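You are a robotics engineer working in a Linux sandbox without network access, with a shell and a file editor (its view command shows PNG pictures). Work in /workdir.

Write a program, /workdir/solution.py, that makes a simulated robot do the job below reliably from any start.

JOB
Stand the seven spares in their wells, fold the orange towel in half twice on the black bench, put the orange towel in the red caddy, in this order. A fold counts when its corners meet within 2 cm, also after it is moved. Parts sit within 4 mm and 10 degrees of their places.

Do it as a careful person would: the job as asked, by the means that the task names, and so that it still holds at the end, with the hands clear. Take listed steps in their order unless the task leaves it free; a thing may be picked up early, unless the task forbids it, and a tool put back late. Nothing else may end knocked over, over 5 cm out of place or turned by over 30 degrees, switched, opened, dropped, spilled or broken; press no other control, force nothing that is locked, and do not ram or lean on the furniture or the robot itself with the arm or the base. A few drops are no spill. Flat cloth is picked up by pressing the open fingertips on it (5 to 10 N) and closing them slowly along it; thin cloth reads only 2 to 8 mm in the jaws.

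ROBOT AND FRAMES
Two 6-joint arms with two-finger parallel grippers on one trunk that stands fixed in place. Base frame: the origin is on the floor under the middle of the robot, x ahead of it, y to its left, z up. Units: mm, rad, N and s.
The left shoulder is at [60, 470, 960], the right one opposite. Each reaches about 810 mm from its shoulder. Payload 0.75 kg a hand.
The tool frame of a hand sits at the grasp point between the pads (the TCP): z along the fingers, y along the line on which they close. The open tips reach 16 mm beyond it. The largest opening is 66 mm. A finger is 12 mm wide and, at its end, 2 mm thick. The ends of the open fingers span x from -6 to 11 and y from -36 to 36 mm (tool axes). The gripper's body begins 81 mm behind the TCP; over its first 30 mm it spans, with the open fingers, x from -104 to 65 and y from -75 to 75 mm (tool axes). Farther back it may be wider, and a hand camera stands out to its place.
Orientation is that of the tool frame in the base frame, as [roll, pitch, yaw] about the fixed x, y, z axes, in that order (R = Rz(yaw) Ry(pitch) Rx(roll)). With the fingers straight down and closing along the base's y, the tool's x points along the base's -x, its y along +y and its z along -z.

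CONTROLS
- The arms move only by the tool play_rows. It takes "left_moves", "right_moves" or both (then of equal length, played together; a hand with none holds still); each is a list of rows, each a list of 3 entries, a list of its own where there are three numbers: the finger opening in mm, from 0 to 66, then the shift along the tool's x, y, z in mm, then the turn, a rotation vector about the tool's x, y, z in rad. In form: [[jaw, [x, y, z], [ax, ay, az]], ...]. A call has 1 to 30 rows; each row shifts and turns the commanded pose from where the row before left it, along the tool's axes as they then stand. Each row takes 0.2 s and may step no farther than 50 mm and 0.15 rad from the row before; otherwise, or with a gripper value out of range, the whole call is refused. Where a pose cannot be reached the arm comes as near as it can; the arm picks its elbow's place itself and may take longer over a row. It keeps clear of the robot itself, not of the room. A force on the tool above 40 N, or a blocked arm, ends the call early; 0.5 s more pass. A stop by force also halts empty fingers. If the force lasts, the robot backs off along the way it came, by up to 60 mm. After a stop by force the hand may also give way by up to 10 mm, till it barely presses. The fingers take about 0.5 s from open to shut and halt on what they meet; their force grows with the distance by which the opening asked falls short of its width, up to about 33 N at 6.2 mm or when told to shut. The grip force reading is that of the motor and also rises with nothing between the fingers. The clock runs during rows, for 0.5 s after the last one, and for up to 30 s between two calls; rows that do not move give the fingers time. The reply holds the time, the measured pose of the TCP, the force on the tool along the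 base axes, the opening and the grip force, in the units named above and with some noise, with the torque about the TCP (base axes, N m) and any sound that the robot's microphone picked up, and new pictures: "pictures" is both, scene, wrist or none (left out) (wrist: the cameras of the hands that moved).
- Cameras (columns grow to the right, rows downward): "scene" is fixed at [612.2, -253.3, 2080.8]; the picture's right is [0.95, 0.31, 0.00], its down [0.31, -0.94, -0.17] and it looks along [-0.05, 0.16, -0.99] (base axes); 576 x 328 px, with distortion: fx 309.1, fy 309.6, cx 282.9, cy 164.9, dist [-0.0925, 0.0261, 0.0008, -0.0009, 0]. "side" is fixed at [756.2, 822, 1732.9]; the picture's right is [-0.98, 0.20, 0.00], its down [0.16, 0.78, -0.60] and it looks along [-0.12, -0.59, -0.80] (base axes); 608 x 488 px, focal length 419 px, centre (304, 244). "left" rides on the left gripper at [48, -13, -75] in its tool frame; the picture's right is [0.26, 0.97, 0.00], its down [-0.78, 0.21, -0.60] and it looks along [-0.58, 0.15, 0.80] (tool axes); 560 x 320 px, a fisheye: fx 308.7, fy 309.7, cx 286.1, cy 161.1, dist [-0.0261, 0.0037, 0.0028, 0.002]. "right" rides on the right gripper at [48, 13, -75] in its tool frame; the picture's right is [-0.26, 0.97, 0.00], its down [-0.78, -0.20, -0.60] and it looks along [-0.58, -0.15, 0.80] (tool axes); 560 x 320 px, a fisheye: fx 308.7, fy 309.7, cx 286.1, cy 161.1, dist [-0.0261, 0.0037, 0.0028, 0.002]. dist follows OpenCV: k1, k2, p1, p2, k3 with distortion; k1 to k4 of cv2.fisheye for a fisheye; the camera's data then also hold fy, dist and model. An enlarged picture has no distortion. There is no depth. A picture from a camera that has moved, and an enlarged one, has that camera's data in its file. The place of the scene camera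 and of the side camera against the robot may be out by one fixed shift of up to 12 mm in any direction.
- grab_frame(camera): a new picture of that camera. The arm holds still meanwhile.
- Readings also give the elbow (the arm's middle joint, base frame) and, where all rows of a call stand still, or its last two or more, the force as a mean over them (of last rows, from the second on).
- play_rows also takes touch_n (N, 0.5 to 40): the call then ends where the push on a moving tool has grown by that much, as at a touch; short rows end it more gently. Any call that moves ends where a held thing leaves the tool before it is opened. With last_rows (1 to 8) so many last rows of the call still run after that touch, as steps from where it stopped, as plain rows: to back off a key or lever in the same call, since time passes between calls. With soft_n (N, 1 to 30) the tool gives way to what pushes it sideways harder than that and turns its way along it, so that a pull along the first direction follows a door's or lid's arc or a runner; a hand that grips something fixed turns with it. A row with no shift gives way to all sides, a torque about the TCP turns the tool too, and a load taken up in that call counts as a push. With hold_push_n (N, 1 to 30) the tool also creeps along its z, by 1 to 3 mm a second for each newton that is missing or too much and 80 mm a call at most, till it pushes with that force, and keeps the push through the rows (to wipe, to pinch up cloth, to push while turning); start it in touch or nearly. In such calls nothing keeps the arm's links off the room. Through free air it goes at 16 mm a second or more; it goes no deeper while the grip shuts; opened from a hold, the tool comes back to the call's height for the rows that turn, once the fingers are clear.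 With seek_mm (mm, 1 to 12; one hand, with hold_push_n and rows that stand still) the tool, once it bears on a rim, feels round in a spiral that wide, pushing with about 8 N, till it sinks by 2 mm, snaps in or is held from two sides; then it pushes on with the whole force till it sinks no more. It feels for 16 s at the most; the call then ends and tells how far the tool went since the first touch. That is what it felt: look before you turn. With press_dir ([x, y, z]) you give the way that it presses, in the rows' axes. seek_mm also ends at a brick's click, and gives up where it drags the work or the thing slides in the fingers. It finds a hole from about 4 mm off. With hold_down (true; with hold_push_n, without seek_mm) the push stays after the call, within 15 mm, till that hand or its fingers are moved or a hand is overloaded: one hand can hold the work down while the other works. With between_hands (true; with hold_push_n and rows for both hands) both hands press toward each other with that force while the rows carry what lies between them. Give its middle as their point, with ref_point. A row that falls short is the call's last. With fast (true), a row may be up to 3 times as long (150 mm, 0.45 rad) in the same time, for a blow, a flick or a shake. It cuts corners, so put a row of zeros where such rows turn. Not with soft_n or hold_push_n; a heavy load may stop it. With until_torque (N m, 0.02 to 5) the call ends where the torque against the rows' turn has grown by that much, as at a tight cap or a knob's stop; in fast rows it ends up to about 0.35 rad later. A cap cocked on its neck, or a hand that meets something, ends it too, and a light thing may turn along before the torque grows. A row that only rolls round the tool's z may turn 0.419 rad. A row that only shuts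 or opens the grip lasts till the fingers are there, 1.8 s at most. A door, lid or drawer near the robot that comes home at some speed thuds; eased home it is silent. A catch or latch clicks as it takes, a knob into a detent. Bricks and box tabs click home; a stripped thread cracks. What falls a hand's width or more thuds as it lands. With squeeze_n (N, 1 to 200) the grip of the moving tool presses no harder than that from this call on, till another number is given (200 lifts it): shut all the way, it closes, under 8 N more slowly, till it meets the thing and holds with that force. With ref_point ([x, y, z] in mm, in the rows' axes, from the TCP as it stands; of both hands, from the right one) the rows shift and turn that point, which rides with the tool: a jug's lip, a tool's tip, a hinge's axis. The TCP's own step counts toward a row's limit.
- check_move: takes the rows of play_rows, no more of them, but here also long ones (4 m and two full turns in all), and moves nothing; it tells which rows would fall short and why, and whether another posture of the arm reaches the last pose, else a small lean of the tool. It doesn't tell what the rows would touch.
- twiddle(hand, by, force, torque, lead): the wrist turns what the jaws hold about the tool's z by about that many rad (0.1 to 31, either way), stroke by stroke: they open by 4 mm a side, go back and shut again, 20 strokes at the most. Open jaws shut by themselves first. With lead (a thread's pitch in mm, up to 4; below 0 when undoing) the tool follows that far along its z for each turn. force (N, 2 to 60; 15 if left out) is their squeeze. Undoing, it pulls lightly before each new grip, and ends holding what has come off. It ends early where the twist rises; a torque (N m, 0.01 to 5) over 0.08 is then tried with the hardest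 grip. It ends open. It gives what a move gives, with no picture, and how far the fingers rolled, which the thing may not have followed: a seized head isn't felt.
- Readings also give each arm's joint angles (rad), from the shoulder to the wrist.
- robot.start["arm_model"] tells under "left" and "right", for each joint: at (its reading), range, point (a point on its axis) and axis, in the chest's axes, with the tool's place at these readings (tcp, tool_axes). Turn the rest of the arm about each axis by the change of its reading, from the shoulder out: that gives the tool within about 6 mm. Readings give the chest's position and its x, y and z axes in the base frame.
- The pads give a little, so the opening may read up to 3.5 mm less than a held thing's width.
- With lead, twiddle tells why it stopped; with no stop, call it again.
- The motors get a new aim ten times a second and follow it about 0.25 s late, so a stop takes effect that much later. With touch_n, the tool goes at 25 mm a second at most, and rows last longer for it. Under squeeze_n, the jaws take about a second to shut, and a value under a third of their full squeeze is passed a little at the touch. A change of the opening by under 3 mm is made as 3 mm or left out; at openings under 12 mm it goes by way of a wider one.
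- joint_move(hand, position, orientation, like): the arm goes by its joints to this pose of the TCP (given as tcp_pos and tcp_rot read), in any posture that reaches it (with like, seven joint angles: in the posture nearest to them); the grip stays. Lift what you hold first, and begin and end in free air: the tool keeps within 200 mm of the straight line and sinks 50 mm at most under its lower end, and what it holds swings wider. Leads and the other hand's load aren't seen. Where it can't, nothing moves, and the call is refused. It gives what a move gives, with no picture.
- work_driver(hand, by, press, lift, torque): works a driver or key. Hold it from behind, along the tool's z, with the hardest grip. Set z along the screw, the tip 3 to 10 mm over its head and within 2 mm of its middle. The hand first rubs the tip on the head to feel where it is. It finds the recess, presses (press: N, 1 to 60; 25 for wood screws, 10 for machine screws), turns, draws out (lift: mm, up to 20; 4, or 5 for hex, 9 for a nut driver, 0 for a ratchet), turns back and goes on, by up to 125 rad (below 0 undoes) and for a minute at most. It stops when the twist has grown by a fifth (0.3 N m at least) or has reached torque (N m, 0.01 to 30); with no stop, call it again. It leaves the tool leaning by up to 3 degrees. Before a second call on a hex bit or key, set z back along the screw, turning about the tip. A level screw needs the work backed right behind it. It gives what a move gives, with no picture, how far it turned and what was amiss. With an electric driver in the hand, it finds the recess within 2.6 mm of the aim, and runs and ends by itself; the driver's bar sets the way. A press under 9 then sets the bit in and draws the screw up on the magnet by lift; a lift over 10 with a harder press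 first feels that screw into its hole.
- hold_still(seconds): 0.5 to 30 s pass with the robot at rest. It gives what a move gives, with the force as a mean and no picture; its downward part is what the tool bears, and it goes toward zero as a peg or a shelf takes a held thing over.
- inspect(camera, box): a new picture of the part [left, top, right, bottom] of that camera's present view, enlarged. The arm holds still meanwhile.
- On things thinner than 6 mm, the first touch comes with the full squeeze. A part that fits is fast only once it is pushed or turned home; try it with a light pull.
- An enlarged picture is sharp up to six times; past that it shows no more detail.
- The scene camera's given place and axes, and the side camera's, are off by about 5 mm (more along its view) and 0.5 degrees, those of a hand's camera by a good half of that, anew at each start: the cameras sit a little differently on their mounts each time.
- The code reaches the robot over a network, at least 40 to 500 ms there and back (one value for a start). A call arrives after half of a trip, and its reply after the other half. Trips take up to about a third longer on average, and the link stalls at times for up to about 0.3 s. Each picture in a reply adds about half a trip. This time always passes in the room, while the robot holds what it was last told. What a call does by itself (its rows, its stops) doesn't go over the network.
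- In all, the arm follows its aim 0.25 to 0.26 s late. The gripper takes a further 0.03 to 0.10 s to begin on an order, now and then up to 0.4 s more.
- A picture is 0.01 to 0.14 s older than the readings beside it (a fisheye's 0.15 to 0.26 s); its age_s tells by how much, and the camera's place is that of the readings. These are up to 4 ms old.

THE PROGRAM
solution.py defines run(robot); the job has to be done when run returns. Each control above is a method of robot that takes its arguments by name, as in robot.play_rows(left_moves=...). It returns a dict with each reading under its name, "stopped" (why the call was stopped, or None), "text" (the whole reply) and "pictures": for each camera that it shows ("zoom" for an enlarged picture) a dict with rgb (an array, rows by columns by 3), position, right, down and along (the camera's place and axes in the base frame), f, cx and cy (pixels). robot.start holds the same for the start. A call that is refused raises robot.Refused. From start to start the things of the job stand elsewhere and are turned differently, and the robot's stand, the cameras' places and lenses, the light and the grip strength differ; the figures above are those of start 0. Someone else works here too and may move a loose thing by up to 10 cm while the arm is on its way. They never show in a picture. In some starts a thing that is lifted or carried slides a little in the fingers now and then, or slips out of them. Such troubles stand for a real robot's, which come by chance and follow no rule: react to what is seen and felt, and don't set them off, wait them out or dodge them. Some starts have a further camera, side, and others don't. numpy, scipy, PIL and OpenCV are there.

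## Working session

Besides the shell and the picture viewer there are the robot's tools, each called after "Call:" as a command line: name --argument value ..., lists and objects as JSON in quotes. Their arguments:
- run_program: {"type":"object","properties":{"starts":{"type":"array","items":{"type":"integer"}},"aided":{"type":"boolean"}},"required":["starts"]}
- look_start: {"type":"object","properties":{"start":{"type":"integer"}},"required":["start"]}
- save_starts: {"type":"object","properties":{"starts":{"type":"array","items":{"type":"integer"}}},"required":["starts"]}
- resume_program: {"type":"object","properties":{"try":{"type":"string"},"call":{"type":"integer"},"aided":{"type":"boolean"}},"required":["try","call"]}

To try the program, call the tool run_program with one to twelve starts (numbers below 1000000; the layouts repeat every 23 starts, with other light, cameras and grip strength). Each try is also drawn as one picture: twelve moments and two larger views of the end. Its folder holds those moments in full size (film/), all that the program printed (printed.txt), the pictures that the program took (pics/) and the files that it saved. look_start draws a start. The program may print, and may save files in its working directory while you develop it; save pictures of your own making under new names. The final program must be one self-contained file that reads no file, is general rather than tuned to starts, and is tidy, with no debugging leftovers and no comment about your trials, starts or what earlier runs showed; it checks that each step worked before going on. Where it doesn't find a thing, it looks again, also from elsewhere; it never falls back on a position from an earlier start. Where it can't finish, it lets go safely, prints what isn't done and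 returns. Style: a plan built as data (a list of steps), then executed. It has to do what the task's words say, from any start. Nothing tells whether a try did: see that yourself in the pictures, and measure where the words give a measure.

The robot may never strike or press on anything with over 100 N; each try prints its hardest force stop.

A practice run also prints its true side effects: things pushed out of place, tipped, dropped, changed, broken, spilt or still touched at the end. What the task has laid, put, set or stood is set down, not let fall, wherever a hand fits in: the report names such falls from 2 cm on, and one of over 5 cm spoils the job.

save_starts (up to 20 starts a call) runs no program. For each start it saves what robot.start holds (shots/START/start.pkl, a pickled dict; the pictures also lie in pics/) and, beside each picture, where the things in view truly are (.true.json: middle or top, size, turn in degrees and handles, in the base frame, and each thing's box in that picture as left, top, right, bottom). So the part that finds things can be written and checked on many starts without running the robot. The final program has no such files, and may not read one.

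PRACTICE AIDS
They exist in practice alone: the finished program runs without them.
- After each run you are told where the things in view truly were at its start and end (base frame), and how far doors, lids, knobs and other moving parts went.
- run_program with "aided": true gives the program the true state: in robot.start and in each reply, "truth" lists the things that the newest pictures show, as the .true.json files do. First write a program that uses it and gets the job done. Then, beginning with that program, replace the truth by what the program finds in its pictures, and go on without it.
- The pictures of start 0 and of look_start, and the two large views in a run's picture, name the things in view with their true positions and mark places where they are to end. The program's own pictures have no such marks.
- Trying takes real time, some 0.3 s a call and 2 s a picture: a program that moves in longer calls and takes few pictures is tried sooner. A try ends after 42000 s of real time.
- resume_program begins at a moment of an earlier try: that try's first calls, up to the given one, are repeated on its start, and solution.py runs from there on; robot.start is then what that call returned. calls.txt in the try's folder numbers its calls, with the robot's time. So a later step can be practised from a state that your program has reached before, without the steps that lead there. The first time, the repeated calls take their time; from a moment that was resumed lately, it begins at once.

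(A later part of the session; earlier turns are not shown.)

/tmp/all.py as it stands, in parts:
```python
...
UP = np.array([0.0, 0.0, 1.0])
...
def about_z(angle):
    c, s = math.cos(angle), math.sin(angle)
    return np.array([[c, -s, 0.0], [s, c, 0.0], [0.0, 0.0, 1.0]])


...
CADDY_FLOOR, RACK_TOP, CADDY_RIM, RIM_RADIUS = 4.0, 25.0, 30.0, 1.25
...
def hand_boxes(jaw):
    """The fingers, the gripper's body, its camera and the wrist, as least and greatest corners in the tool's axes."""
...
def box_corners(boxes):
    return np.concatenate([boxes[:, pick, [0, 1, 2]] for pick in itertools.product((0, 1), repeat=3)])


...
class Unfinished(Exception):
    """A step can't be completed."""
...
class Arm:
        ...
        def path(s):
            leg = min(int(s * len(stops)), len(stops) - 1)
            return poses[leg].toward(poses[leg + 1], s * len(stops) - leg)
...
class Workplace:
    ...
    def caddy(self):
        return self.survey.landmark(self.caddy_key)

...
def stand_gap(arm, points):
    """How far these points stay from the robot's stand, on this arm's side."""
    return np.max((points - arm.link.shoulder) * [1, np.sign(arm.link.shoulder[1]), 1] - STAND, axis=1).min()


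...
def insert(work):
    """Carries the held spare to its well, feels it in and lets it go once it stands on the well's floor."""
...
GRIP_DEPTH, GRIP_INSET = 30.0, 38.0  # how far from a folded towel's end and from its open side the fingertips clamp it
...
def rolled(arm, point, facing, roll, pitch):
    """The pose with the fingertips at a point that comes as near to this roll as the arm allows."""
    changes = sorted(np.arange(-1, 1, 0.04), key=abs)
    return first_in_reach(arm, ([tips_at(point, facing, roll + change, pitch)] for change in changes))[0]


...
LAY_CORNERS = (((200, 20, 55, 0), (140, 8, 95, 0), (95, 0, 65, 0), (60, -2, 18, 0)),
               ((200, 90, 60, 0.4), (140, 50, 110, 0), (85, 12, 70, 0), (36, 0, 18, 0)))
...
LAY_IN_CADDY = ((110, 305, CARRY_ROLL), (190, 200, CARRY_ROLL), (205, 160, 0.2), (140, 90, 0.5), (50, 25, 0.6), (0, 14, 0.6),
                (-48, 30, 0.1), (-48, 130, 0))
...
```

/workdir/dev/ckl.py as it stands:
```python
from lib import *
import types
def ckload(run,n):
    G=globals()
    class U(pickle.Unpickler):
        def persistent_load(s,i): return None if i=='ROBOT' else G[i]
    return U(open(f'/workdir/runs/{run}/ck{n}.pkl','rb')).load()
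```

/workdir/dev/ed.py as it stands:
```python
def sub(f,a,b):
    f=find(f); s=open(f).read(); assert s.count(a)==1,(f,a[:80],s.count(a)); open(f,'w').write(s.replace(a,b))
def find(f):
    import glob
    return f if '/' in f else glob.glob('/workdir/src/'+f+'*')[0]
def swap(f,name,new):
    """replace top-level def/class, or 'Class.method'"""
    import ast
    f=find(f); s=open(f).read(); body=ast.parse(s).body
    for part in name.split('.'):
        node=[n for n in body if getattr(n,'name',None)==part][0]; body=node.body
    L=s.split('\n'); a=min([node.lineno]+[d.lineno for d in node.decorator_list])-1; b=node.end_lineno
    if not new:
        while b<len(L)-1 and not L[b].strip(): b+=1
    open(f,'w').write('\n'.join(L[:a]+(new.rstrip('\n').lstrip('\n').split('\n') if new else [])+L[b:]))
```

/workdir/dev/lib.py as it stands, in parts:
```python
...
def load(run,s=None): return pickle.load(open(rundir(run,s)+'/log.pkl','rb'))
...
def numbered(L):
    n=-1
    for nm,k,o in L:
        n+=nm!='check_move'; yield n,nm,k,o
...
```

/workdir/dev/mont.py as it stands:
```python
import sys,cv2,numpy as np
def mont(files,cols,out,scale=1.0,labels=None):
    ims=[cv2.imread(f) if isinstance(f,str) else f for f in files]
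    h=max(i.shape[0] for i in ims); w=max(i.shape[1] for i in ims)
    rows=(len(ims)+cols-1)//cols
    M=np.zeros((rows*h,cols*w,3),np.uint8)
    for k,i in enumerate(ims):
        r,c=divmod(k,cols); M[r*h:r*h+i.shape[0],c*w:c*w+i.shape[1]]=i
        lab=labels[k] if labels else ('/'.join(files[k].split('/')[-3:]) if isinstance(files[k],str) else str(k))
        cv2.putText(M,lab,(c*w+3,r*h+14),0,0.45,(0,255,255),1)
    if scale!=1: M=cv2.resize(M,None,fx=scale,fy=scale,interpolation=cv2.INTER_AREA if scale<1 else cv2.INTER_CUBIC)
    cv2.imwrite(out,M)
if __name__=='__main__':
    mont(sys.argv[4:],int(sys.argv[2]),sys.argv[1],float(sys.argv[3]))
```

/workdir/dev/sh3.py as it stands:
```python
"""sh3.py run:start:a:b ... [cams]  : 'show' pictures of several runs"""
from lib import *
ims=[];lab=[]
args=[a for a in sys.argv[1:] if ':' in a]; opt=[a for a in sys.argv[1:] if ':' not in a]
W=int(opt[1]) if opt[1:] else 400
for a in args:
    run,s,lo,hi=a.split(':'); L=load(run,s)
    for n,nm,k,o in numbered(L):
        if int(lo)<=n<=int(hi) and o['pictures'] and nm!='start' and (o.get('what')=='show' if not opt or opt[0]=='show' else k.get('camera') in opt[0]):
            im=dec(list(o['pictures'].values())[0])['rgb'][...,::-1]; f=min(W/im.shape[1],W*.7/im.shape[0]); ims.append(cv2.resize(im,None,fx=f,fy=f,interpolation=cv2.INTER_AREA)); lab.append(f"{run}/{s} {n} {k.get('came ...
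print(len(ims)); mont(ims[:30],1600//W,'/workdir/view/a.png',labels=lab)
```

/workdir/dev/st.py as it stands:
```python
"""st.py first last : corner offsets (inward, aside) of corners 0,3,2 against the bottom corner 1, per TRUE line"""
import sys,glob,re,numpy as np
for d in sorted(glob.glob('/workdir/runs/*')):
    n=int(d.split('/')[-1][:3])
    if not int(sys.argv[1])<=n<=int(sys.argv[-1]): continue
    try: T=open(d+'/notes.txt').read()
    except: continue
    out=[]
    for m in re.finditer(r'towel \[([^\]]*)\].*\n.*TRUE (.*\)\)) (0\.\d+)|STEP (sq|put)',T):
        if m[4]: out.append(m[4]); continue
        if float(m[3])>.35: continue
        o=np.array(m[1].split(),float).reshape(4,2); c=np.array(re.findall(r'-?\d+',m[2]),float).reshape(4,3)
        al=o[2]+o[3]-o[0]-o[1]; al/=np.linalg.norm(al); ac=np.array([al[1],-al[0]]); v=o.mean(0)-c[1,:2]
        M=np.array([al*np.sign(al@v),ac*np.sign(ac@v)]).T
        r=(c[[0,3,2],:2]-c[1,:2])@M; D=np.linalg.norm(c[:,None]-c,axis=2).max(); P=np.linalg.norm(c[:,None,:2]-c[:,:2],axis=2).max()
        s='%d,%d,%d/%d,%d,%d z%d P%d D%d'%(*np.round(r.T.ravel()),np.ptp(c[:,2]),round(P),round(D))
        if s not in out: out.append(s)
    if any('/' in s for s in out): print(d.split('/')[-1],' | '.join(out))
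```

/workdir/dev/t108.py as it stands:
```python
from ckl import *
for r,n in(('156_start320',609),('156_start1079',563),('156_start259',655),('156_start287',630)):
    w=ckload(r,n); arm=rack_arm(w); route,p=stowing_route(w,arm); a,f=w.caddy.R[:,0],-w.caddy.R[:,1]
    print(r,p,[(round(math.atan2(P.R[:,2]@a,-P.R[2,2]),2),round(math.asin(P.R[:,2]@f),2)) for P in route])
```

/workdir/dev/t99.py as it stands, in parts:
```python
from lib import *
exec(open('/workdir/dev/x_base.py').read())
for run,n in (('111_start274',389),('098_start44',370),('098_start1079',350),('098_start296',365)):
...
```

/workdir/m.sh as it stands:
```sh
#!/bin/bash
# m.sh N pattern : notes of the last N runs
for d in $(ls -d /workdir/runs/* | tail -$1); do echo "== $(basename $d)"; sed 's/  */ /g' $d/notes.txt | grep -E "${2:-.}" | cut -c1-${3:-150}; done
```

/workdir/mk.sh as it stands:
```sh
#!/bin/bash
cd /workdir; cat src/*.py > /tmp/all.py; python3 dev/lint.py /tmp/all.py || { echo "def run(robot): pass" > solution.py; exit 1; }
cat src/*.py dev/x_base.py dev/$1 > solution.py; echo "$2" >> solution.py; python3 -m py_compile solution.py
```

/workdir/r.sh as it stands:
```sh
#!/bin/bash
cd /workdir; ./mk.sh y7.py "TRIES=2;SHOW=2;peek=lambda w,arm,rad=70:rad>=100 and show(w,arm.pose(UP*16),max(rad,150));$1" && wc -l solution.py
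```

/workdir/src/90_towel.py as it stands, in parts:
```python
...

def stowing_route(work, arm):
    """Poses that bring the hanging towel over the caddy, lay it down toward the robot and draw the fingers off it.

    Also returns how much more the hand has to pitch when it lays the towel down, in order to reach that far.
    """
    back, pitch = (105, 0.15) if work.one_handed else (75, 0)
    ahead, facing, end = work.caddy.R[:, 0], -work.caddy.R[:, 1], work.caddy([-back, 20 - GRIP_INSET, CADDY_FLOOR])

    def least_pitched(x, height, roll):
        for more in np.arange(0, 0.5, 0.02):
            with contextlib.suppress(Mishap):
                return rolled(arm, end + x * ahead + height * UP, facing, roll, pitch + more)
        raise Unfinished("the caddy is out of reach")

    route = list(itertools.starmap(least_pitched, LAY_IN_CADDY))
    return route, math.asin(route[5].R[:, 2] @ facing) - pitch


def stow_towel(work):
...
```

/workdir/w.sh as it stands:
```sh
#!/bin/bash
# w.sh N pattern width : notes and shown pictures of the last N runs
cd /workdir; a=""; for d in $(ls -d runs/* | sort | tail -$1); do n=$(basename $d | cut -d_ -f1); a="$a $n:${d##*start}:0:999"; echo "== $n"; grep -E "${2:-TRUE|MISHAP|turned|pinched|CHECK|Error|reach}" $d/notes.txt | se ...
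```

```bash
cd /workdir; cat > /tmp/e.py <<'E'
import sys; sys.path.insert(0,'/workdir/dev')
from ed import *
swap('90','stowing_route','''
def stowing_route(work, arm):
    """Poses that bring the hanging towel over the caddy, lay it down toward the robot and draw the fingers off it.

    Also returns how much the hand has to pitch when it lays the towel down, in order to reach that far.
    """
    ahead, facing = work.caddy.R[:, 0], -work.caddy.R[:, 1]
    end = work.caddy([-105 if work.one_handed else -75, 20 - GRIP_INSET, CADDY_FLOOR])

    def least_pitched(x, height, roll):
        for pitch in np.arange(0, 0.65, 0.02):
            with contextlib.suppress(Mishap):
                return rolled(arm, end + x * ahead + height * UP, facing, roll, pitch)
        raise Unfinished("the caddy is out of reach")

    route = list(itertools.starmap(least_pitched, LAY_IN_CADDY))
    return route, math.asin(route[5].R[:, 2] @ facing)
''')
E
python3 /tmp/e.py; echo 0 > dev/counter
./r.sh "RESUME=match(('156_start320',609,15),('156_start1079',563,15));UPTO=16;TRIES=4;show=lambda *a:0
def peek(w,arm,rad=70):
    if rad==170: w.rig.look(arm); tag(what='show'); tr(w,arm); tr(w)
def LAY(a,b,h=14): return {'LAY_IN_CADDY':LAY_IN_CADDY[:4]+((50,h+11,a),(0,h,b))+LAY_IN_CADDY[6:]}
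VARIANTS=[LAY(.6,.6),LAY(.6,.6),{'GRIP_INSET':28.},{'GRIP_INSET':28.}]"; cd dev; python3 t108.py | grep -v reach
```

```text
3062 solution.py
156_start320 -8.270770315091378e-17 [(1.02, -0.0), (1.06, 0.0), (1.16, -0.0), (0.82, -0.0), (0.6, -0.0), (0.6, -0.0), (0.1, 0.0), (0.0, 0.0)]
156_start1079 0.27999999999999997 [(1.06, 0.42), (1.06, 0.46), (1.16, 0.5), (0.98, 0.4), (0.72, 0.32), (0.6, 0.28), (0.58, 0.2), (0.88, 0.14)]
156_start259 3.1338058884935415e-18 [(0.1, -0.0), (0.1, -0.0), (0.2, 0.0), (0.5, 0.0), (0.28, 0.0), (0.2, 0.0), (0.1, -0.0), (0.0, -0.0)]
156_start287 1.0374590186822054e-19 [(0.1, -0.0), (0.18, -0.0), (0.2, 0.0), (0.5, 0.0), (0.4, -0.0), (0.32, 0.0), (0.1, -0.0), (0.0, -0.0)]
```

Call:
resume_program --try "156_start320" --call 609 --aided true

```text
start 320: the program ran to its end; ended at 1240 s after 26 calls; force stops 0; side effects: none; picture: runs/162_start320/film.png
truly, at the start (base frame, mm): grease pot middle [592.0, -853.0, 772.0], turned -93.0 degrees; small descaler bottle middle [698.0, -532.0, 790.0], turned -75.0 degrees; yellow thermostat carton middle [566.0, -739.0, 783.0], turned -37.0 degrees; drain valve middle [485.0, -598.0, 776.0], turned -102.0 degrees; anode rod middle [396.0, -545.0, 796.0], turned -165.0 degrees; sealant stick middle [651.0, -728.0, 784.0], turned -132.0 degrees; blue lamp carton middle [400.0, -626.0, 775.0], turned 73.0 degrees; orange towel middle [299.0, -833.0, 753.0], its own corners [[68.0, -889.0, 751.0], [251.0, -1062.0, 753.0], [525.0, -773.0, 751.0], [349.0, -605.0, 751.0]], 97% lying open; black bench top [370.0, -971.0, 748.0], turned -138.0 degrees; red caddy top [-14.0, -1137.0, 752.0], turned -138.0 degrees
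truly, at the end (base frame, mm): grease pot middle [187.0, -1141.0, 776.0], turned -156.0 degrees; small descaler bottle middle [151.0, -1102.0, 794.0], turned -156.0 degrees; yellow thermostat carton middle [120.0, -1068.0, 787.0], turned -138.0 degrees; drain valve middle [88.0, -1032.0, 780.0], turned -171.0 degrees; anode rod middle [58.0, -999.0, 800.0], turned 133.0 degrees; sealant stick middle [29.0, -967.0, 788.0], turned -180.0 degrees; blue lamp carton middle [-1.0, -934.0, 779.0], turned 43.0 degrees; orange towel middle [-30.0, -1108.0, 768.0], its own corners [[-55.0, -1018.0, 755.0], [-60.0, -1002.0, 772.0], [-69.0, -1007.0, 781.0], [-68.0, -1004.0, 788.0]], 25% lying open; black bench top [370.0, -971.0, 748.0], turned -138.0 degrees; red caddy top [-14.0, -1137.0, 752.0], turned -138.0 degrees
RESUMED ('156_start320', 609, 15) 2
```

Call:
resume_program --try "156_start1079" --call 563 --aided true

```text
start 1079: the program ran to its end; ended at 1047 s after 26 calls; force stops 0; side effects: none; picture: runs/163_start1079/film.png
truly, at the start (base frame, mm): grease pot middle [85.0, 1026.0, 774.0], turned 42.0 degrees; small descaler bottle middle [-217.0, 875.0, 792.0], turned 60.0 degrees; yellow thermostat carton middle [23.0, 928.0, 785.0], turned 97.0 degrees; drain valve middle [-20.0, 770.0, 778.0], turned 33.0 degrees; anode rod middle [6.0, 670.0, 798.0], turned -30.0 degrees; sealant stick middle [-45.0, 980.0, 786.0], turned 3.0 degrees; blue lamp carton middle [60.0, 730.0, 777.0], turned -152.0 degrees; orange towel middle [278.0, 805.0, 754.0], its own corners [[480.0, 681.0, 753.0], [474.0, 933.0, 755.0], [76.0, 923.0, 753.0], [81.0, 680.0, 753.0]], 97% lying open; black bench top [325.0, 953.0, 750.0], turned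 -3.0 degrees; red caddy top [714.0, 799.0, 754.0], turned -3.0 degrees
truly, at the end (base frame, mm): grease pot middle [575.0, 945.0, 778.0], turned -20.0 degrees; small descaler bottle middle [573.0, 891.0, 796.0], turned -34.0 degrees; yellow thermostat carton middle [571.0, 843.0, 789.0], turned -3.0 degrees; drain valve middle [568.0, 797.0, 782.0], turned -46.0 degrees; anode rod middle [566.0, 753.0, 802.0], turned -44.0 degrees; sealant stick middle [564.0, 709.0, 790.0], turned -59.0 degrees; blue lamp carton middle [562.0, 666.0, 781.0], turned 177.0 degrees; orange towel middle [715.0, 773.0, 768.0], its own corners [[657.0, 681.0, 757.0], [673.0, 674.0, 762.0], [672.0, 667.0, 768.0], [659.0, 667.0, 772.0]], 26% lying open; black bench top [325.0, 953.0, 750.0], turned -3.0 degrees; red caddy top [715.0, 799.0, 754.0], turned -3.0 degrees
RESUMED ('156_start1079', 563, 15) 1
```

Call:
resume_program --try "156_start320" --call 609 --aided true

```text
start 320: the program ran to its end; ended at 1240 s after 26 calls; force stops 0; side effects: none; picture: runs/164_start320/film.png
truly, at the start (base frame, mm): grease pot middle [592.0, -853.0, 772.0], turned -93.0 degrees; small descaler bottle middle [698.0, -532.0, 790.0], turned -75.0 degrees; yellow thermostat carton middle [566.0, -739.0, 783.0], turned -37.0 degrees; drain valve middle [485.0, -598.0, 776.0], turned -102.0 degrees; anode rod middle [396.0, -545.0, 796.0], turned -165.0 degrees; sealant stick middle [651.0, -728.0, 784.0], turned -132.0 degrees; blue lamp carton middle [400.0, -626.0, 775.0], turned 73.0 degrees; orange towel middle [299.0, -833.0, 753.0], its own corners [[68.0, -889.0, 751.0], [251.0, -1062.0, 753.0], [525.0, -773.0, 751.0], [349.0, -605.0, 751.0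]], 97% lying open; black bench top [370.0, -971.0, 748.0], turned -138.0 degrees; red caddy top [-14.0, -1137.0, 752.0], turned -138.0 degrees
truly, at the end (base frame, mm): grease pot middle [187.0, -1141.0, 776.0], turned -156.0 degrees; small descaler bottle middle [151.0, -1102.0, 794.0], turned -156.0 degrees; yellow thermostat carton middle [120.0, -1068.0, 787.0], turned -138.0 degrees; drain valve middle [88.0, -1032.0, 780.0], turned -171.0 degrees; anode rod middle [58.0, -999.0, 800.0], turned 133.0 degrees; sealant stick middle [29.0, -967.0, 788.0], turned -180.0 degrees; blue lamp carton middle [-1.0, -934.0, 779.0], turned 43.0 degrees; orange towel middle [-27.0, -1109.0, 766.0], its own corners [[-57.0, -996.0, 755.0], [-71.0, -1005.0, 761.0], [-74.0, -1010.0, 767.0], [-66.0, -1006.0, 773.0]], 26% lying open; black bench top [370.0, -971.0, 748.0], turned -138.0 degrees; red caddy top [-14.0, -1137.0, 752.0], turned -138.0 degrees
RESUMED ('156_start320', 609, 15) 2
```

Call:
resume_program --try "156_start1079" --call 563 --aided true

```text
start 1079: the program ran to its end; ended at 1046 s after 26 calls; force stops 0; side effects: none; picture: runs/165_start1079/film.png
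truly, at the start (base frame, mm): grease pot middle [85.0, 1026.0, 774.0], turned 42.0 degrees; small descaler bottle middle [-217.0, 875.0, 792.0], turned 60.0 degrees; yellow thermostat carton middle [23.0, 928.0, 785.0], turned 97.0 degrees; drain valve middle [-20.0, 770.0, 778.0], turned 33.0 degrees; anode rod middle [6.0, 670.0, 798.0], turned -30.0 degrees; sealant stick middle [-45.0, 980.0, 786.0], turned 3.0 degrees; blue lamp carton middle [60.0, 730.0, 777.0], turned -152.0 degrees; orange towel middle [278.0, 805.0, 754.0], its own corners [[480.0, 681.0, 753.0], [474.0, 933.0, 755.0], [76.0, 923.0, 753.0], [81.0, 680.0, 753.0]], 97% lying open; black bench top [325.0, 953.0, 750.0], turned -3.0 degrees; red caddy top [714.0, 799.0, 754.0], turned -3.0 degrees
truly, at the end (base frame, mm): grease pot middle [575.0, 945.0, 778.0], turned -20.0 degrees; small descaler bottle middle [573.0, 891.0, 796.0], turned -34.0 degrees; yellow thermostat carton middle [571.0, 843.0, 789.0], turned -3.0 degrees; drain valve middle [568.0, 797.0, 782.0], turned -46.0 degrees; anode rod middle [566.0, 753.0, 802.0], turned -44.0 degrees; sealant stick middle [564.0, 709.0, 790.0], turned -59.0 degrees; blue lamp carton middle [562.0, 666.0, 781.0], turned 177.0 degrees; orange towel middle [709.0, 778.0, 769.0], its own corners [[653.0, 684.0, 757.0], [672.0, 676.0, 762.0], [673.0, 668.0, 768.0], [660.0, 669.0, 771.0]], 26% lying open; black bench top [325.0, 953.0, 750.0], turned -3.0 degrees; red caddy top [715.0, 799.0, 754.0], turned -3.0 degrees
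RESUMED ('156_start1079', 563, 15) 1
```

```bash
cd /workdir; ./m.sh 4 "true|slid|stagger|clamped|MISHAP"; python3 dev/st.py 162 165
```

```text
== 162_start320
[622] clamped [ 1.6 0.8 -5.2] 9.40
[627] true in tool ((32 -18 16) (38 -11 -10) (33 -1 -15) (36 8 -18)) 8.80
[627] true ((-53 -1019 12) (-54 -1008 37) (-54 -1015 47) (-48 -1018 55)) 0.24 gaps (11 7 7 5 4 12)
[629] true in tool ((36 -16 25) (41 -18 3) (33 -13 -8) (35 -9 -14)) 43.80
[629] true ((-55 -1018 5) (-61 -1004 22) (-68 -1008 34) (-67 -1006 41)) 0.25 gaps (15 2 8 17 16 6)
== 163_start1079
[577] clamped [ 2. 0.7 -4.2] 9.50
[582] true in tool ((37 -9 -5) (23 -1 -11) (17 -1 -25) (26 8 -31)) 8.50
[582] true ((655 689 29) (667 689 42) (668 681 54) (658 687 62)) 0.25 gaps (12 12 8 4 15 9)
[584] true in tool ((44 -16 12) (26 -18 9) (24 -19 -2) (36 -17 -8)) 43.50
[584] true ((657 681 9) (673 674 15) (671 667 23) (658 668 26)) 0.26 gaps (17 13 7 13 20 16)
== 164_start320
[622] clamped [ 1.9 0.3 -5. ] 9.40
[627] true in tool ((39 -12 -5) (28 1 -11) (21 3 -16) (26 8 -18)) 9.10
[627] true ((-46 -1002 33) (-49 -1014 45) (-55 -1018 51) (-50 -1017 55)) 0.24 gaps (12 5 7 16 18 3)
[629] true in tool ((38 -22 7) (22 -17 -3) (17 -12 -7) (27 -8 -10)) 44.10
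[629] true ((-55 -998 16) (-67 -1008 27) (-70 -1012 33) (-62 -1007 38)) 0.26 gaps (16 9 5 11 21 5)
== 165_start1079
[577] clamped [ 1.2 0.2 -4.8] 9.50
[582] true in tool ((33 -3 0) (14 -1 -9) (6 0 -21) (19 6 -25)) 8.50
[582] true ((650 694 30) (666 688 42) (671 681 53) (658 686 58)) 0.24 gaps (17 14 9 11 25 8)
[584] true in tool ((38 -16 15) (17 -17 10) (13 -17 -2) (25 -15 -8)) 44.50
[584] true ((653 684 9) (672 676 16) (672 669 27) (659 670 30)) 0.26 gaps (21 13 7 15 24 14)
162_start320 put | -1,1,2/-1,1,7 z19 P9 D19 | 14,-5,-4/10,6,9 z33 P19 D38
163_start1079 put | 0,-9,-11/-7,-9,2 z16 P14 D19 | 8,-6,-7/-16,-14,-1 z15 P21 D23
164_start320 put | -1,1,2/-1,1,7 z19 P9 D19 | 6,5,1/-16,-2,6 z18 P22 D25
165_start1079 put | 0,-9,-11/-7,-9,2 z16 P14 D19 | 11,-5,-8/-18,-13,0 z14 P26 D28
```

```bash
cd /workdir; ./r.sh "RESUME=match(('156_start342',453,11),('156_start480',75,4));UPTO=17;TRIES=5;show=lambda *a:0;peek=lambda *a:0"; for r in runs/14[5-9]* runs/15[0-5]*; do echo $r $(grep -h "REL" $r/notes.txt | sed 's/  */ /g'); done | cut -c1-250; python3 dev/st.py 145 155
```

```text
3058 solution.py
runs/146_start296
runs/147_start296 [459] REL true [-5. 18. 3. 3.] seen [0. 9. 5. 1.]
runs/148_start296
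runs/149_start1079 [448] REL true [-1. 17. 32. 4.] seen [ 4. 9. 35. -2.] [460] REL true [ 1. 17. 34. 5.] seen [ 4. 11. 35. -1.] [472] REL true [ 3. 17. 18. 8.] seen [ 6. 10. 22. 0.] [484] REL true [ 4. 16. 17. 8.] seen [ 4. 11. 21. 6.] [496] REL true
runs/150_start44 [384] REL true [11. 22. 6. 25.] seen [ 4. 21. 5. 16.] [394] REL true [12. 12. 6. 25.] seen [16. 5. 5. 16.] [407] REL true [12. 12. 5. 20.] seen [16. 6. 9. 10.] [419] REL true [ 4. 13. 6. 20.] seen [8. 7. 9. 9.] [432] REL true [ 4. 13
runs/151_start44
runs/152_start44 [374] REL true [-10. 26. 6. -15.] seen [ 0. 23. 0. 0.]
runs/153_start44 [374] REL true [-4. 34. 2. 1.] seen [ 0. 32. 5. -1.]
runs/154_start44 [376] REL true [-10. 26. 6. -15.] seen [ 0. 22. 0. 0.] [388] REL true [ -8. 15. 5. -13.] seen [ 4. 14. 0. 2.] [399] REL true [-7. 5. 1. -4.] seen [4. 4. 4. 3.]
runs/155_start44 [376] REL true [-4. 34. 2. 1.] seen [ 0. 32. 5. -1.] [388] REL true [ 0. 15. 1. -0.] seen [ 5. 12. 4. -1.] [398] REL true [-0. 7. 3. -0.] seen [0. 6. 4. 3.]
147_start296 -5,-2,3/-13,-9,-10 z17 P13 D17 | sq
149_start1079 -8,-12,-7/-14,-17,-4 z15 P21 D23
150_start44 -9,-10,-8/-6,-2,9 z16 P15 D18
154_start44 3,4,-1/-4,8,4 z20 P12 D23
155_start44 -3,3,0/-6,-7,-1 z18 P7 D19
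```

Call:
resume_program --try "156_start342" --call 453 --aided true

```text
start 342: the program ran to its end; ended at 1010 s after 55 calls; force stops 0; side effects: none; picture: runs/166_start342/film.png
truly, at the start (base frame, mm): grease pot middle [174.0, 768.0, 769.0], turned 134.0 degrees; small descaler bottle middle [483.0, 540.0, 765.0], turned -87.0 degrees; yellow thermostat carton middle [438.0, 799.0, 780.0], turned 130.0 degrees; drain valve middle [257.0, 629.0, 759.0], turned 118.0 degrees; anode rod middle [121.0, 651.0, 793.0], turned -59.0 degrees; sealant stick middle [-4.0, 658.0, 781.0], turned -68.0 degrees; blue lamp carton middle [363.0, 843.0, 772.0], turned 133.0 degrees; orange towel middle [403.0, 452.0, 749.0], its own corners [[461.0, 223.0, 748.0], [633.0, 408.0, 750.0], [341.0, 678.0, 748.0], [175.0, 499.0, 748.0]], 97% lying open; black bench top [533.0, 503.0, 745.0], turned -47.0 degrees; red caddy top [704.0, 121.0, 749.0], turned -47.0 degrees; red caddy middle [680.0, 147.0, 760.0], turned -47.0 degrees
truly, at the end (base frame, mm): grease pot middle [707.0, 323.0, 773.0], turned 29.0 degrees; small descaler bottle middle [667.0, 285.0, 791.0], turned 4.0 degrees; yellow thermostat carton middle [633.0, 253.0, 784.0], turned 133.0 degrees; drain valve middle [598.0, 222.0, 777.0], turned 155.0 degrees; anode rod middle [566.0, 191.0, 797.0], turned -133.0 degrees; sealant stick middle [534.0, 162.0, 785.0], turned -160.0 degrees; blue lamp carton middle [501.0, 131.0, 776.0], turned 133.0 degrees; orange towel middle [431.0, 445.0, 754.0], its own corners [[531.0, 275.0, 748.0], [540.0, 268.0, 779.0], [359.0, 616.0, 759.0], [243.0, 545.0, 748.0]], 51% lying open; black bench top [533.0, 503.0, 745.0],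 turned -47.0 degrees; red caddy top [705.0, 121.0, 749.0], turned -47.0 degrees
RESUMED ('156_start342', 453, 11) 1
While trying to match the halved towel's corners: the towel isn't where it was seen
While trying to match the halved towel's corners: the towel isn't where it was seen
While trying to match the halved towel's corners: the towel isn't where it was seen
While trying to match the halved towel's corners: the towel isn't where it was seen
While trying to match the halved towel's corners: the towel isn't where it was seen
UNFINISHED match the halved towel's corners it went wrong 5 times
```

Call:
resume_program --try "156_start480" --call 75 --aided true

```text
start 480: the program ran to its end; ended at 1308 s after 619 calls; force stops 0; side effects: none; picture: runs/167_start480/film.png
truly, at the start (base frame, mm): grease pot middle [174.0, 768.0, 773.0], turned 134.0 degrees; small descaler bottle middle [462.0, 512.0, 769.0], turned -112.0 degrees; yellow thermostat carton middle [438.0, 799.0, 784.0], turned 130.0 degrees; drain valve middle [259.0, 614.0, 763.0], turned -57.0 degrees; anode rod middle [121.0, 651.0, 797.0], turned -59.0 degrees; sealant stick middle [-4.0, 658.0, 785.0], turned -68.0 degrees; blue lamp carton middle [363.0, 843.0, 776.0], turned 133.0 degrees; orange towel middle [403.0, 452.0, 753.0], its own corners [[461.0, 223.0, 752.0], [633.0, 408.0, 754.0], [341.0, 678.0, 752.0], [175.0, 499.0, 752.0]], 97% lying open; black bench top [533.0, 503.0, 749.0], turned -47.0 degrees; red caddy top [704.0, 121.0, 753.0], turned -47.0 degrees; red caddy middle [680.0, 147.0, 764.0], turned -47.0 degrees
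truly, at the end (base frame, mm): grease pot middle [707.0, 322.0, 777.0], turned 11.0 degrees; small descaler bottle middle [667.0, 286.0, 795.0], turned -134.0 degrees; yellow thermostat carton middle [632.0, 253.0, 788.0], turned 133.0 degrees; drain valve middle [599.0, 221.0, 781.0], turned -153.0 degrees; anode rod middle [564.0, 191.0, 801.0], turned -138.0 degrees; sealant stick middle [534.0, 162.0, 789.0], turned -58.0 degrees; blue lamp carton middle [501.0, 132.0, 780.0], turned 135.0 degrees; orange towel middle [450.0, 472.0, 758.0], its own corners [[546.0, 303.0, 752.0], [531.0, 300.0, 757.0], [394.0, 660.0, 760.0], [244.0, 554.0, 752.0]], 59% lying open; black bench top [533.0, 503.0, 749.0], turned -47.0 degrees; red caddy top [705.0, 121.0, 753.0], turned -47.0 degrees
RESUMED ('156_start480', 75, 4) 0
While trying to stand the sealant stick in its well: the left hand lost its hold
While trying to fold the towel in half along its length: the towel's long edges don't meet
While trying to fold the towel in half along its length: the towel's long edges don't meet
While trying to fold the towel in half along its length: the towel's long edges don't meet
While trying to fold the towel in half along its length: the towel's long edges don't meet
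While trying to fold the towel in half along its length: the towel's long edges don't meet
UNFINISHED fold the towel in half along its length it went wrong 5 times
```

```bash
cd /workdir; ./w.sh 2 "TRUE|REL|slid|stagger|pinched|MISHAP|sweep|uncov|drag " 266; python3 dev/st.py 166 167
```

```text
== 166
[455] TRUE ((511 261 1) (699 435 3) (420 703 1) (229 528 1)) 0.98 gaps (256 259 387 388 451 479)
[463] pinched (([ 0.1 -7.8 3.2] 4.20))
[473] TRUE ((521 261 1) (640 488 3) (256 576 26) (243 545 1)) 0.71 gaps (256 34 394 397 412 401)
[483] pinched (([ 3.8 11.1 0. ] 7.00))
[494] TRUE ((531 275 1) (540 268 32) (359 616 12) (243 545 1)) 0.51 gaps (11 136 392 395 382 406)
[496] TRUE ((531 275 1) (540 268 32) (359 616 12) (243 545 1)) 0.51 gaps (11 136 392 395 382 406)
[496] uncovered 17.50 0.93 0.30
[496] MISHAP match the halved towel's corners the towel isn't where it was seen (match_corners:2666 mismatches:3037 mismatches:265
[499] TRUE ((531 275 1) (540 268 32) (359 616 12) (243 545 1)) 0.51 gaps (11 136 392 395 382 406)
[499] uncovered 12.00 0.74 0.24
[499] MISHAP match the halved towel's corners the towel isn't where it was seen (match_corners:2666 mismatches:3037 mismatches:265
[502] TRUE ((531 275 1) (540 268 32) (359 616 12) (243 545 1)) 0.51 gaps (11 136 392 395 382 406)
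[502] uncovered 15.00 0.84 0.33
[502] MISHAP match the halved towel's corners the towel isn't where it was seen (match_corners:2666 mismatches:3037 mismatches:265
[505] TRUE ((531 275 1) (540 268 32) (359 616 12) (243 545 1)) 0.51 gaps (11 136 392 395 382 406)
[505] uncovered 15.00 0.97 0.38
[505] MISHAP match the halved towel's corners the towel isn't where it was seen (match_corners:2666 mismatches:3037 mismatches:265
[508] TRUE ((531 275 1) (540 268 32) (359 616 12) (243 545 1)) 0.51 gaps (11 136 392 395 382 406)
[508] uncovered 18.00 0.89 0.37
[508] MISHAP match the halved towel's corners the towel isn't where it was seen (match_corners:2666 mismatches:3037 mismatches:265
== 167
[118] sweep descaler bottle (0.32 [502.4 493.6 771.3][179.7 89.3 -20.8])
[369] MISHAP stand the sealant stick in its well the left hand lost its hold (seat_spare:2250 insert:2171 carry_over:2108 travel:1
[601] TRUE ((461 223 1) (633 408 3) (341 678 1) (175 499 1)) 0.97 gaps (253 244 398 397 471 467)
[601] drag (60 -90)
[609] slid (([-16.1 57.8 0. ] [-3.3 8. 0.3]))
[613] TRUE ((453 264 1) (610 466 3) (323 729 1) (169 532 1)) 0.96 gaps (256 250 389 390 483 446)
[621] slid (([ 87.6 -20.6 -0. ] [2.5 2.7 0.8]))
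[625] TRUE ((503 272 1) (689 444 5) (398 704 1) (213 527 1)) 0.97 gaps (253 256 390 386 445 483)
[631] slid (([11.7 13.7 0. ] [2.8 1.6 0.1]))
[640] slid (([12. 14. 0.] [1.8 9. 0.7]))
[644] TRUE ((526 278 1) (699 468 3) (413 716 1) (227 536 1)) 0.97 gaps (257 259 379 395 452 477)
[652] pinched (([-0.9 -7.9 3.3] 3.90))
[662] TRUE ((535 284 1) (632 523 3) (247 590 23) (244 554 1)) 0.70 gaps (258 36 391 397 420 389)
[671] pinched (([ 1.8 14.3 2.7] 2.40))
[682] TRUE ((546 303 1) (531 300 6) (394 660 9) (244 554 1)) 0.59 gaps (15 184 385 393 388 383)
[682] MISHAP fold the towel in half along its length the towel's long edges don't meet (fold_along:2648)
[685] TRUE ((546 303 1) (531 300 6) (394 660 9) (244 554 1)) 0.59 gaps (15 184 385 393 388 383)
[685] MISHAP fold the towel in half along its length the towel's long edges don't meet (fold_along:2648)
[688] TRUE ((546 303 1) (531 300 6) (394 660 9) (244 554 1)) 0.59 gaps (15 184 385 393 388 383)
[688] MISHAP fold the towel in half along its length the towel's long edges don't meet (fold_along:2648)
[691] TRUE ((546 303 1) (531 300 6) (394 660 9) (244 554 1)) 0.59 gaps (15 184 385 393 388 383)
[691] MISHAP fold the towel in half along its length the towel's long edges don't meet (fold_along:2648)
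[694] TRUE ((546 303 1) (531 300 6) (394 660 9) (244 554 1)) 0.59 gaps (15 184 385 393 388 383)
[694] MISHAP fold the towel in half along its length the towel's long edges don't meet (fold_along:2648)
22
```

View /workdir/view/a.png

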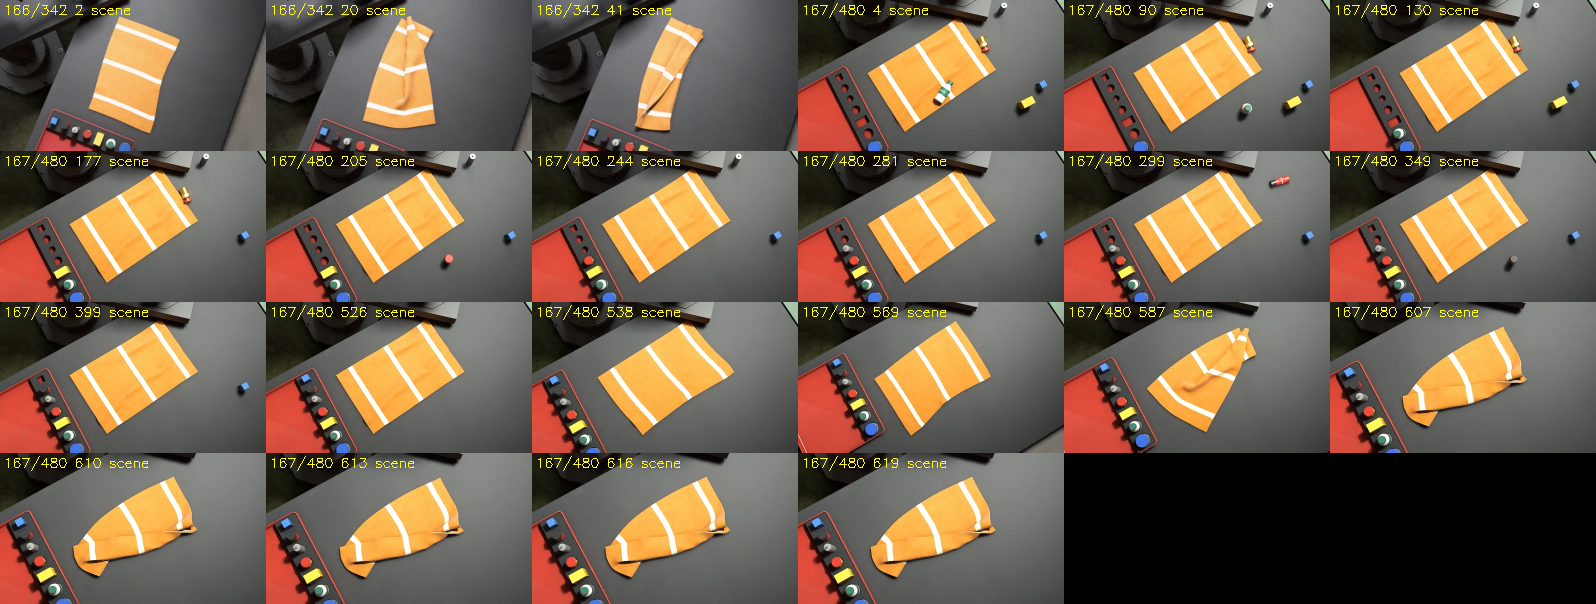

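```bash
cd /workdir; python3 dev/sh3.py 166:342:2:41 167:480:569:607 156:320:528:571 show 520; cd dev; cat > t110.py <<'E'
from ckl import *
for r,n in(('156_start342',453),('156_start320',528),('156_start1079',483)):
    w=ckload(r,n); arm=w.arms[0]; t=w.towel
    for sign,stops in zip((-1,1),LAY_CORNERS):
        near=t.corners[3 if sign<0 else 0]; inward=sign*t.along; out=[]
        for ahead,back,h,yaw in stops:
            P=rolled(arm,near+ahead*t.across+back*inward+h*UP,about_z(sign*yaw)@inward,0,0); out.append((round(P.R[:,2]@t.across,2),round(stand_gap(arm,P(box_corners(hand_boxes(0)))))))
        print(r,sign,out)
E
python3 t110.py; python3 - <<'E'
from lib import *
for n,nm,k,o in numbered(load('166',342)):
    if 'out of reach' in o.get('text',''): print(n,[l for l in o['text'].split('\n') if 'out of reach' in l][0][:200])
E
```

```text
9
156_start342 -1 [(np.float64(0.0), 82), (np.float64(0.0), 82), (np.float64(0.0), 52), (np.float64(0.0), 5)]
156_start342 1 [(np.float64(-0.0), 266), (np.float64(-0.0), 251), (np.float64(-0.0), 242), (np.float64(-0.0), 219)]
156_start320 -1 [(np.float64(0.0), 157), (np.float64(0.0), 114), (np.float64(0.0), 87), (np.float64(0.0), 63)]
156_start320 1 [(np.float64(-0.0), 212), (np.float64(-0.0), 196), (np.float64(-0.0), 186), (np.float64(-0.0), 161)]
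156_start1079 -1 [(np.float64(0.0), 171), (np.float64(0.0), 111), (np.float64(0.0), 72), (np.float64(0.0), 31)]
156_start1079 1 [(np.float64(-0.0), 155), (np.float64(-0.0), 137), (np.float64(-0.0), 177), (np.float64(-0.0), 185)]
```

View /workdir/view/a.png

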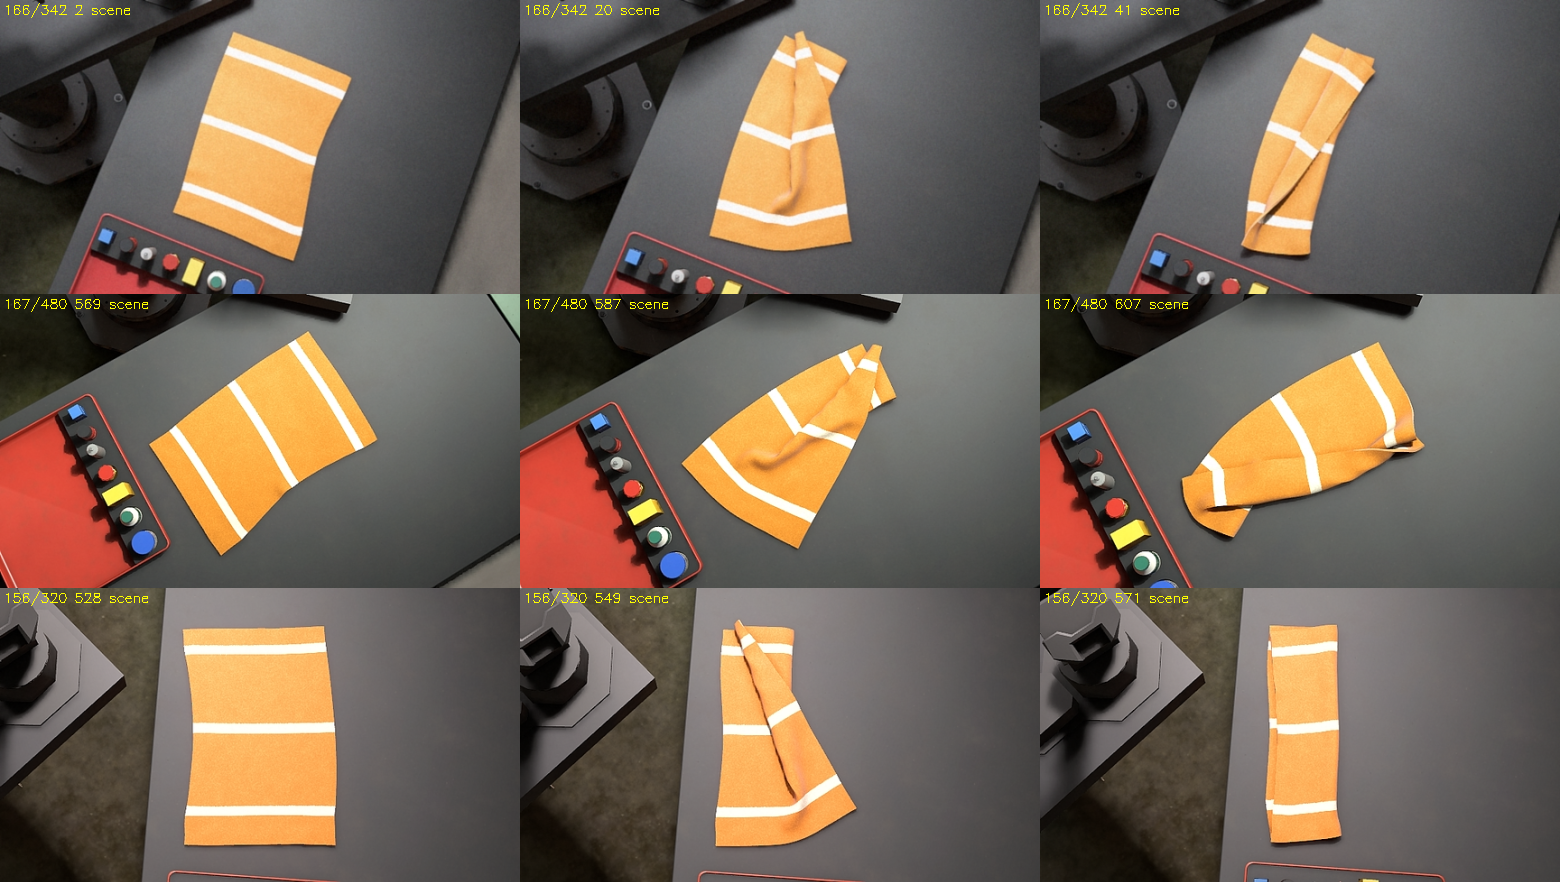

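```bash
cd /workdir; ./r.sh "TRIES=10;show=lambda *a:0;peek=lambda *a:0"
```

```text
3058 solution.py
```

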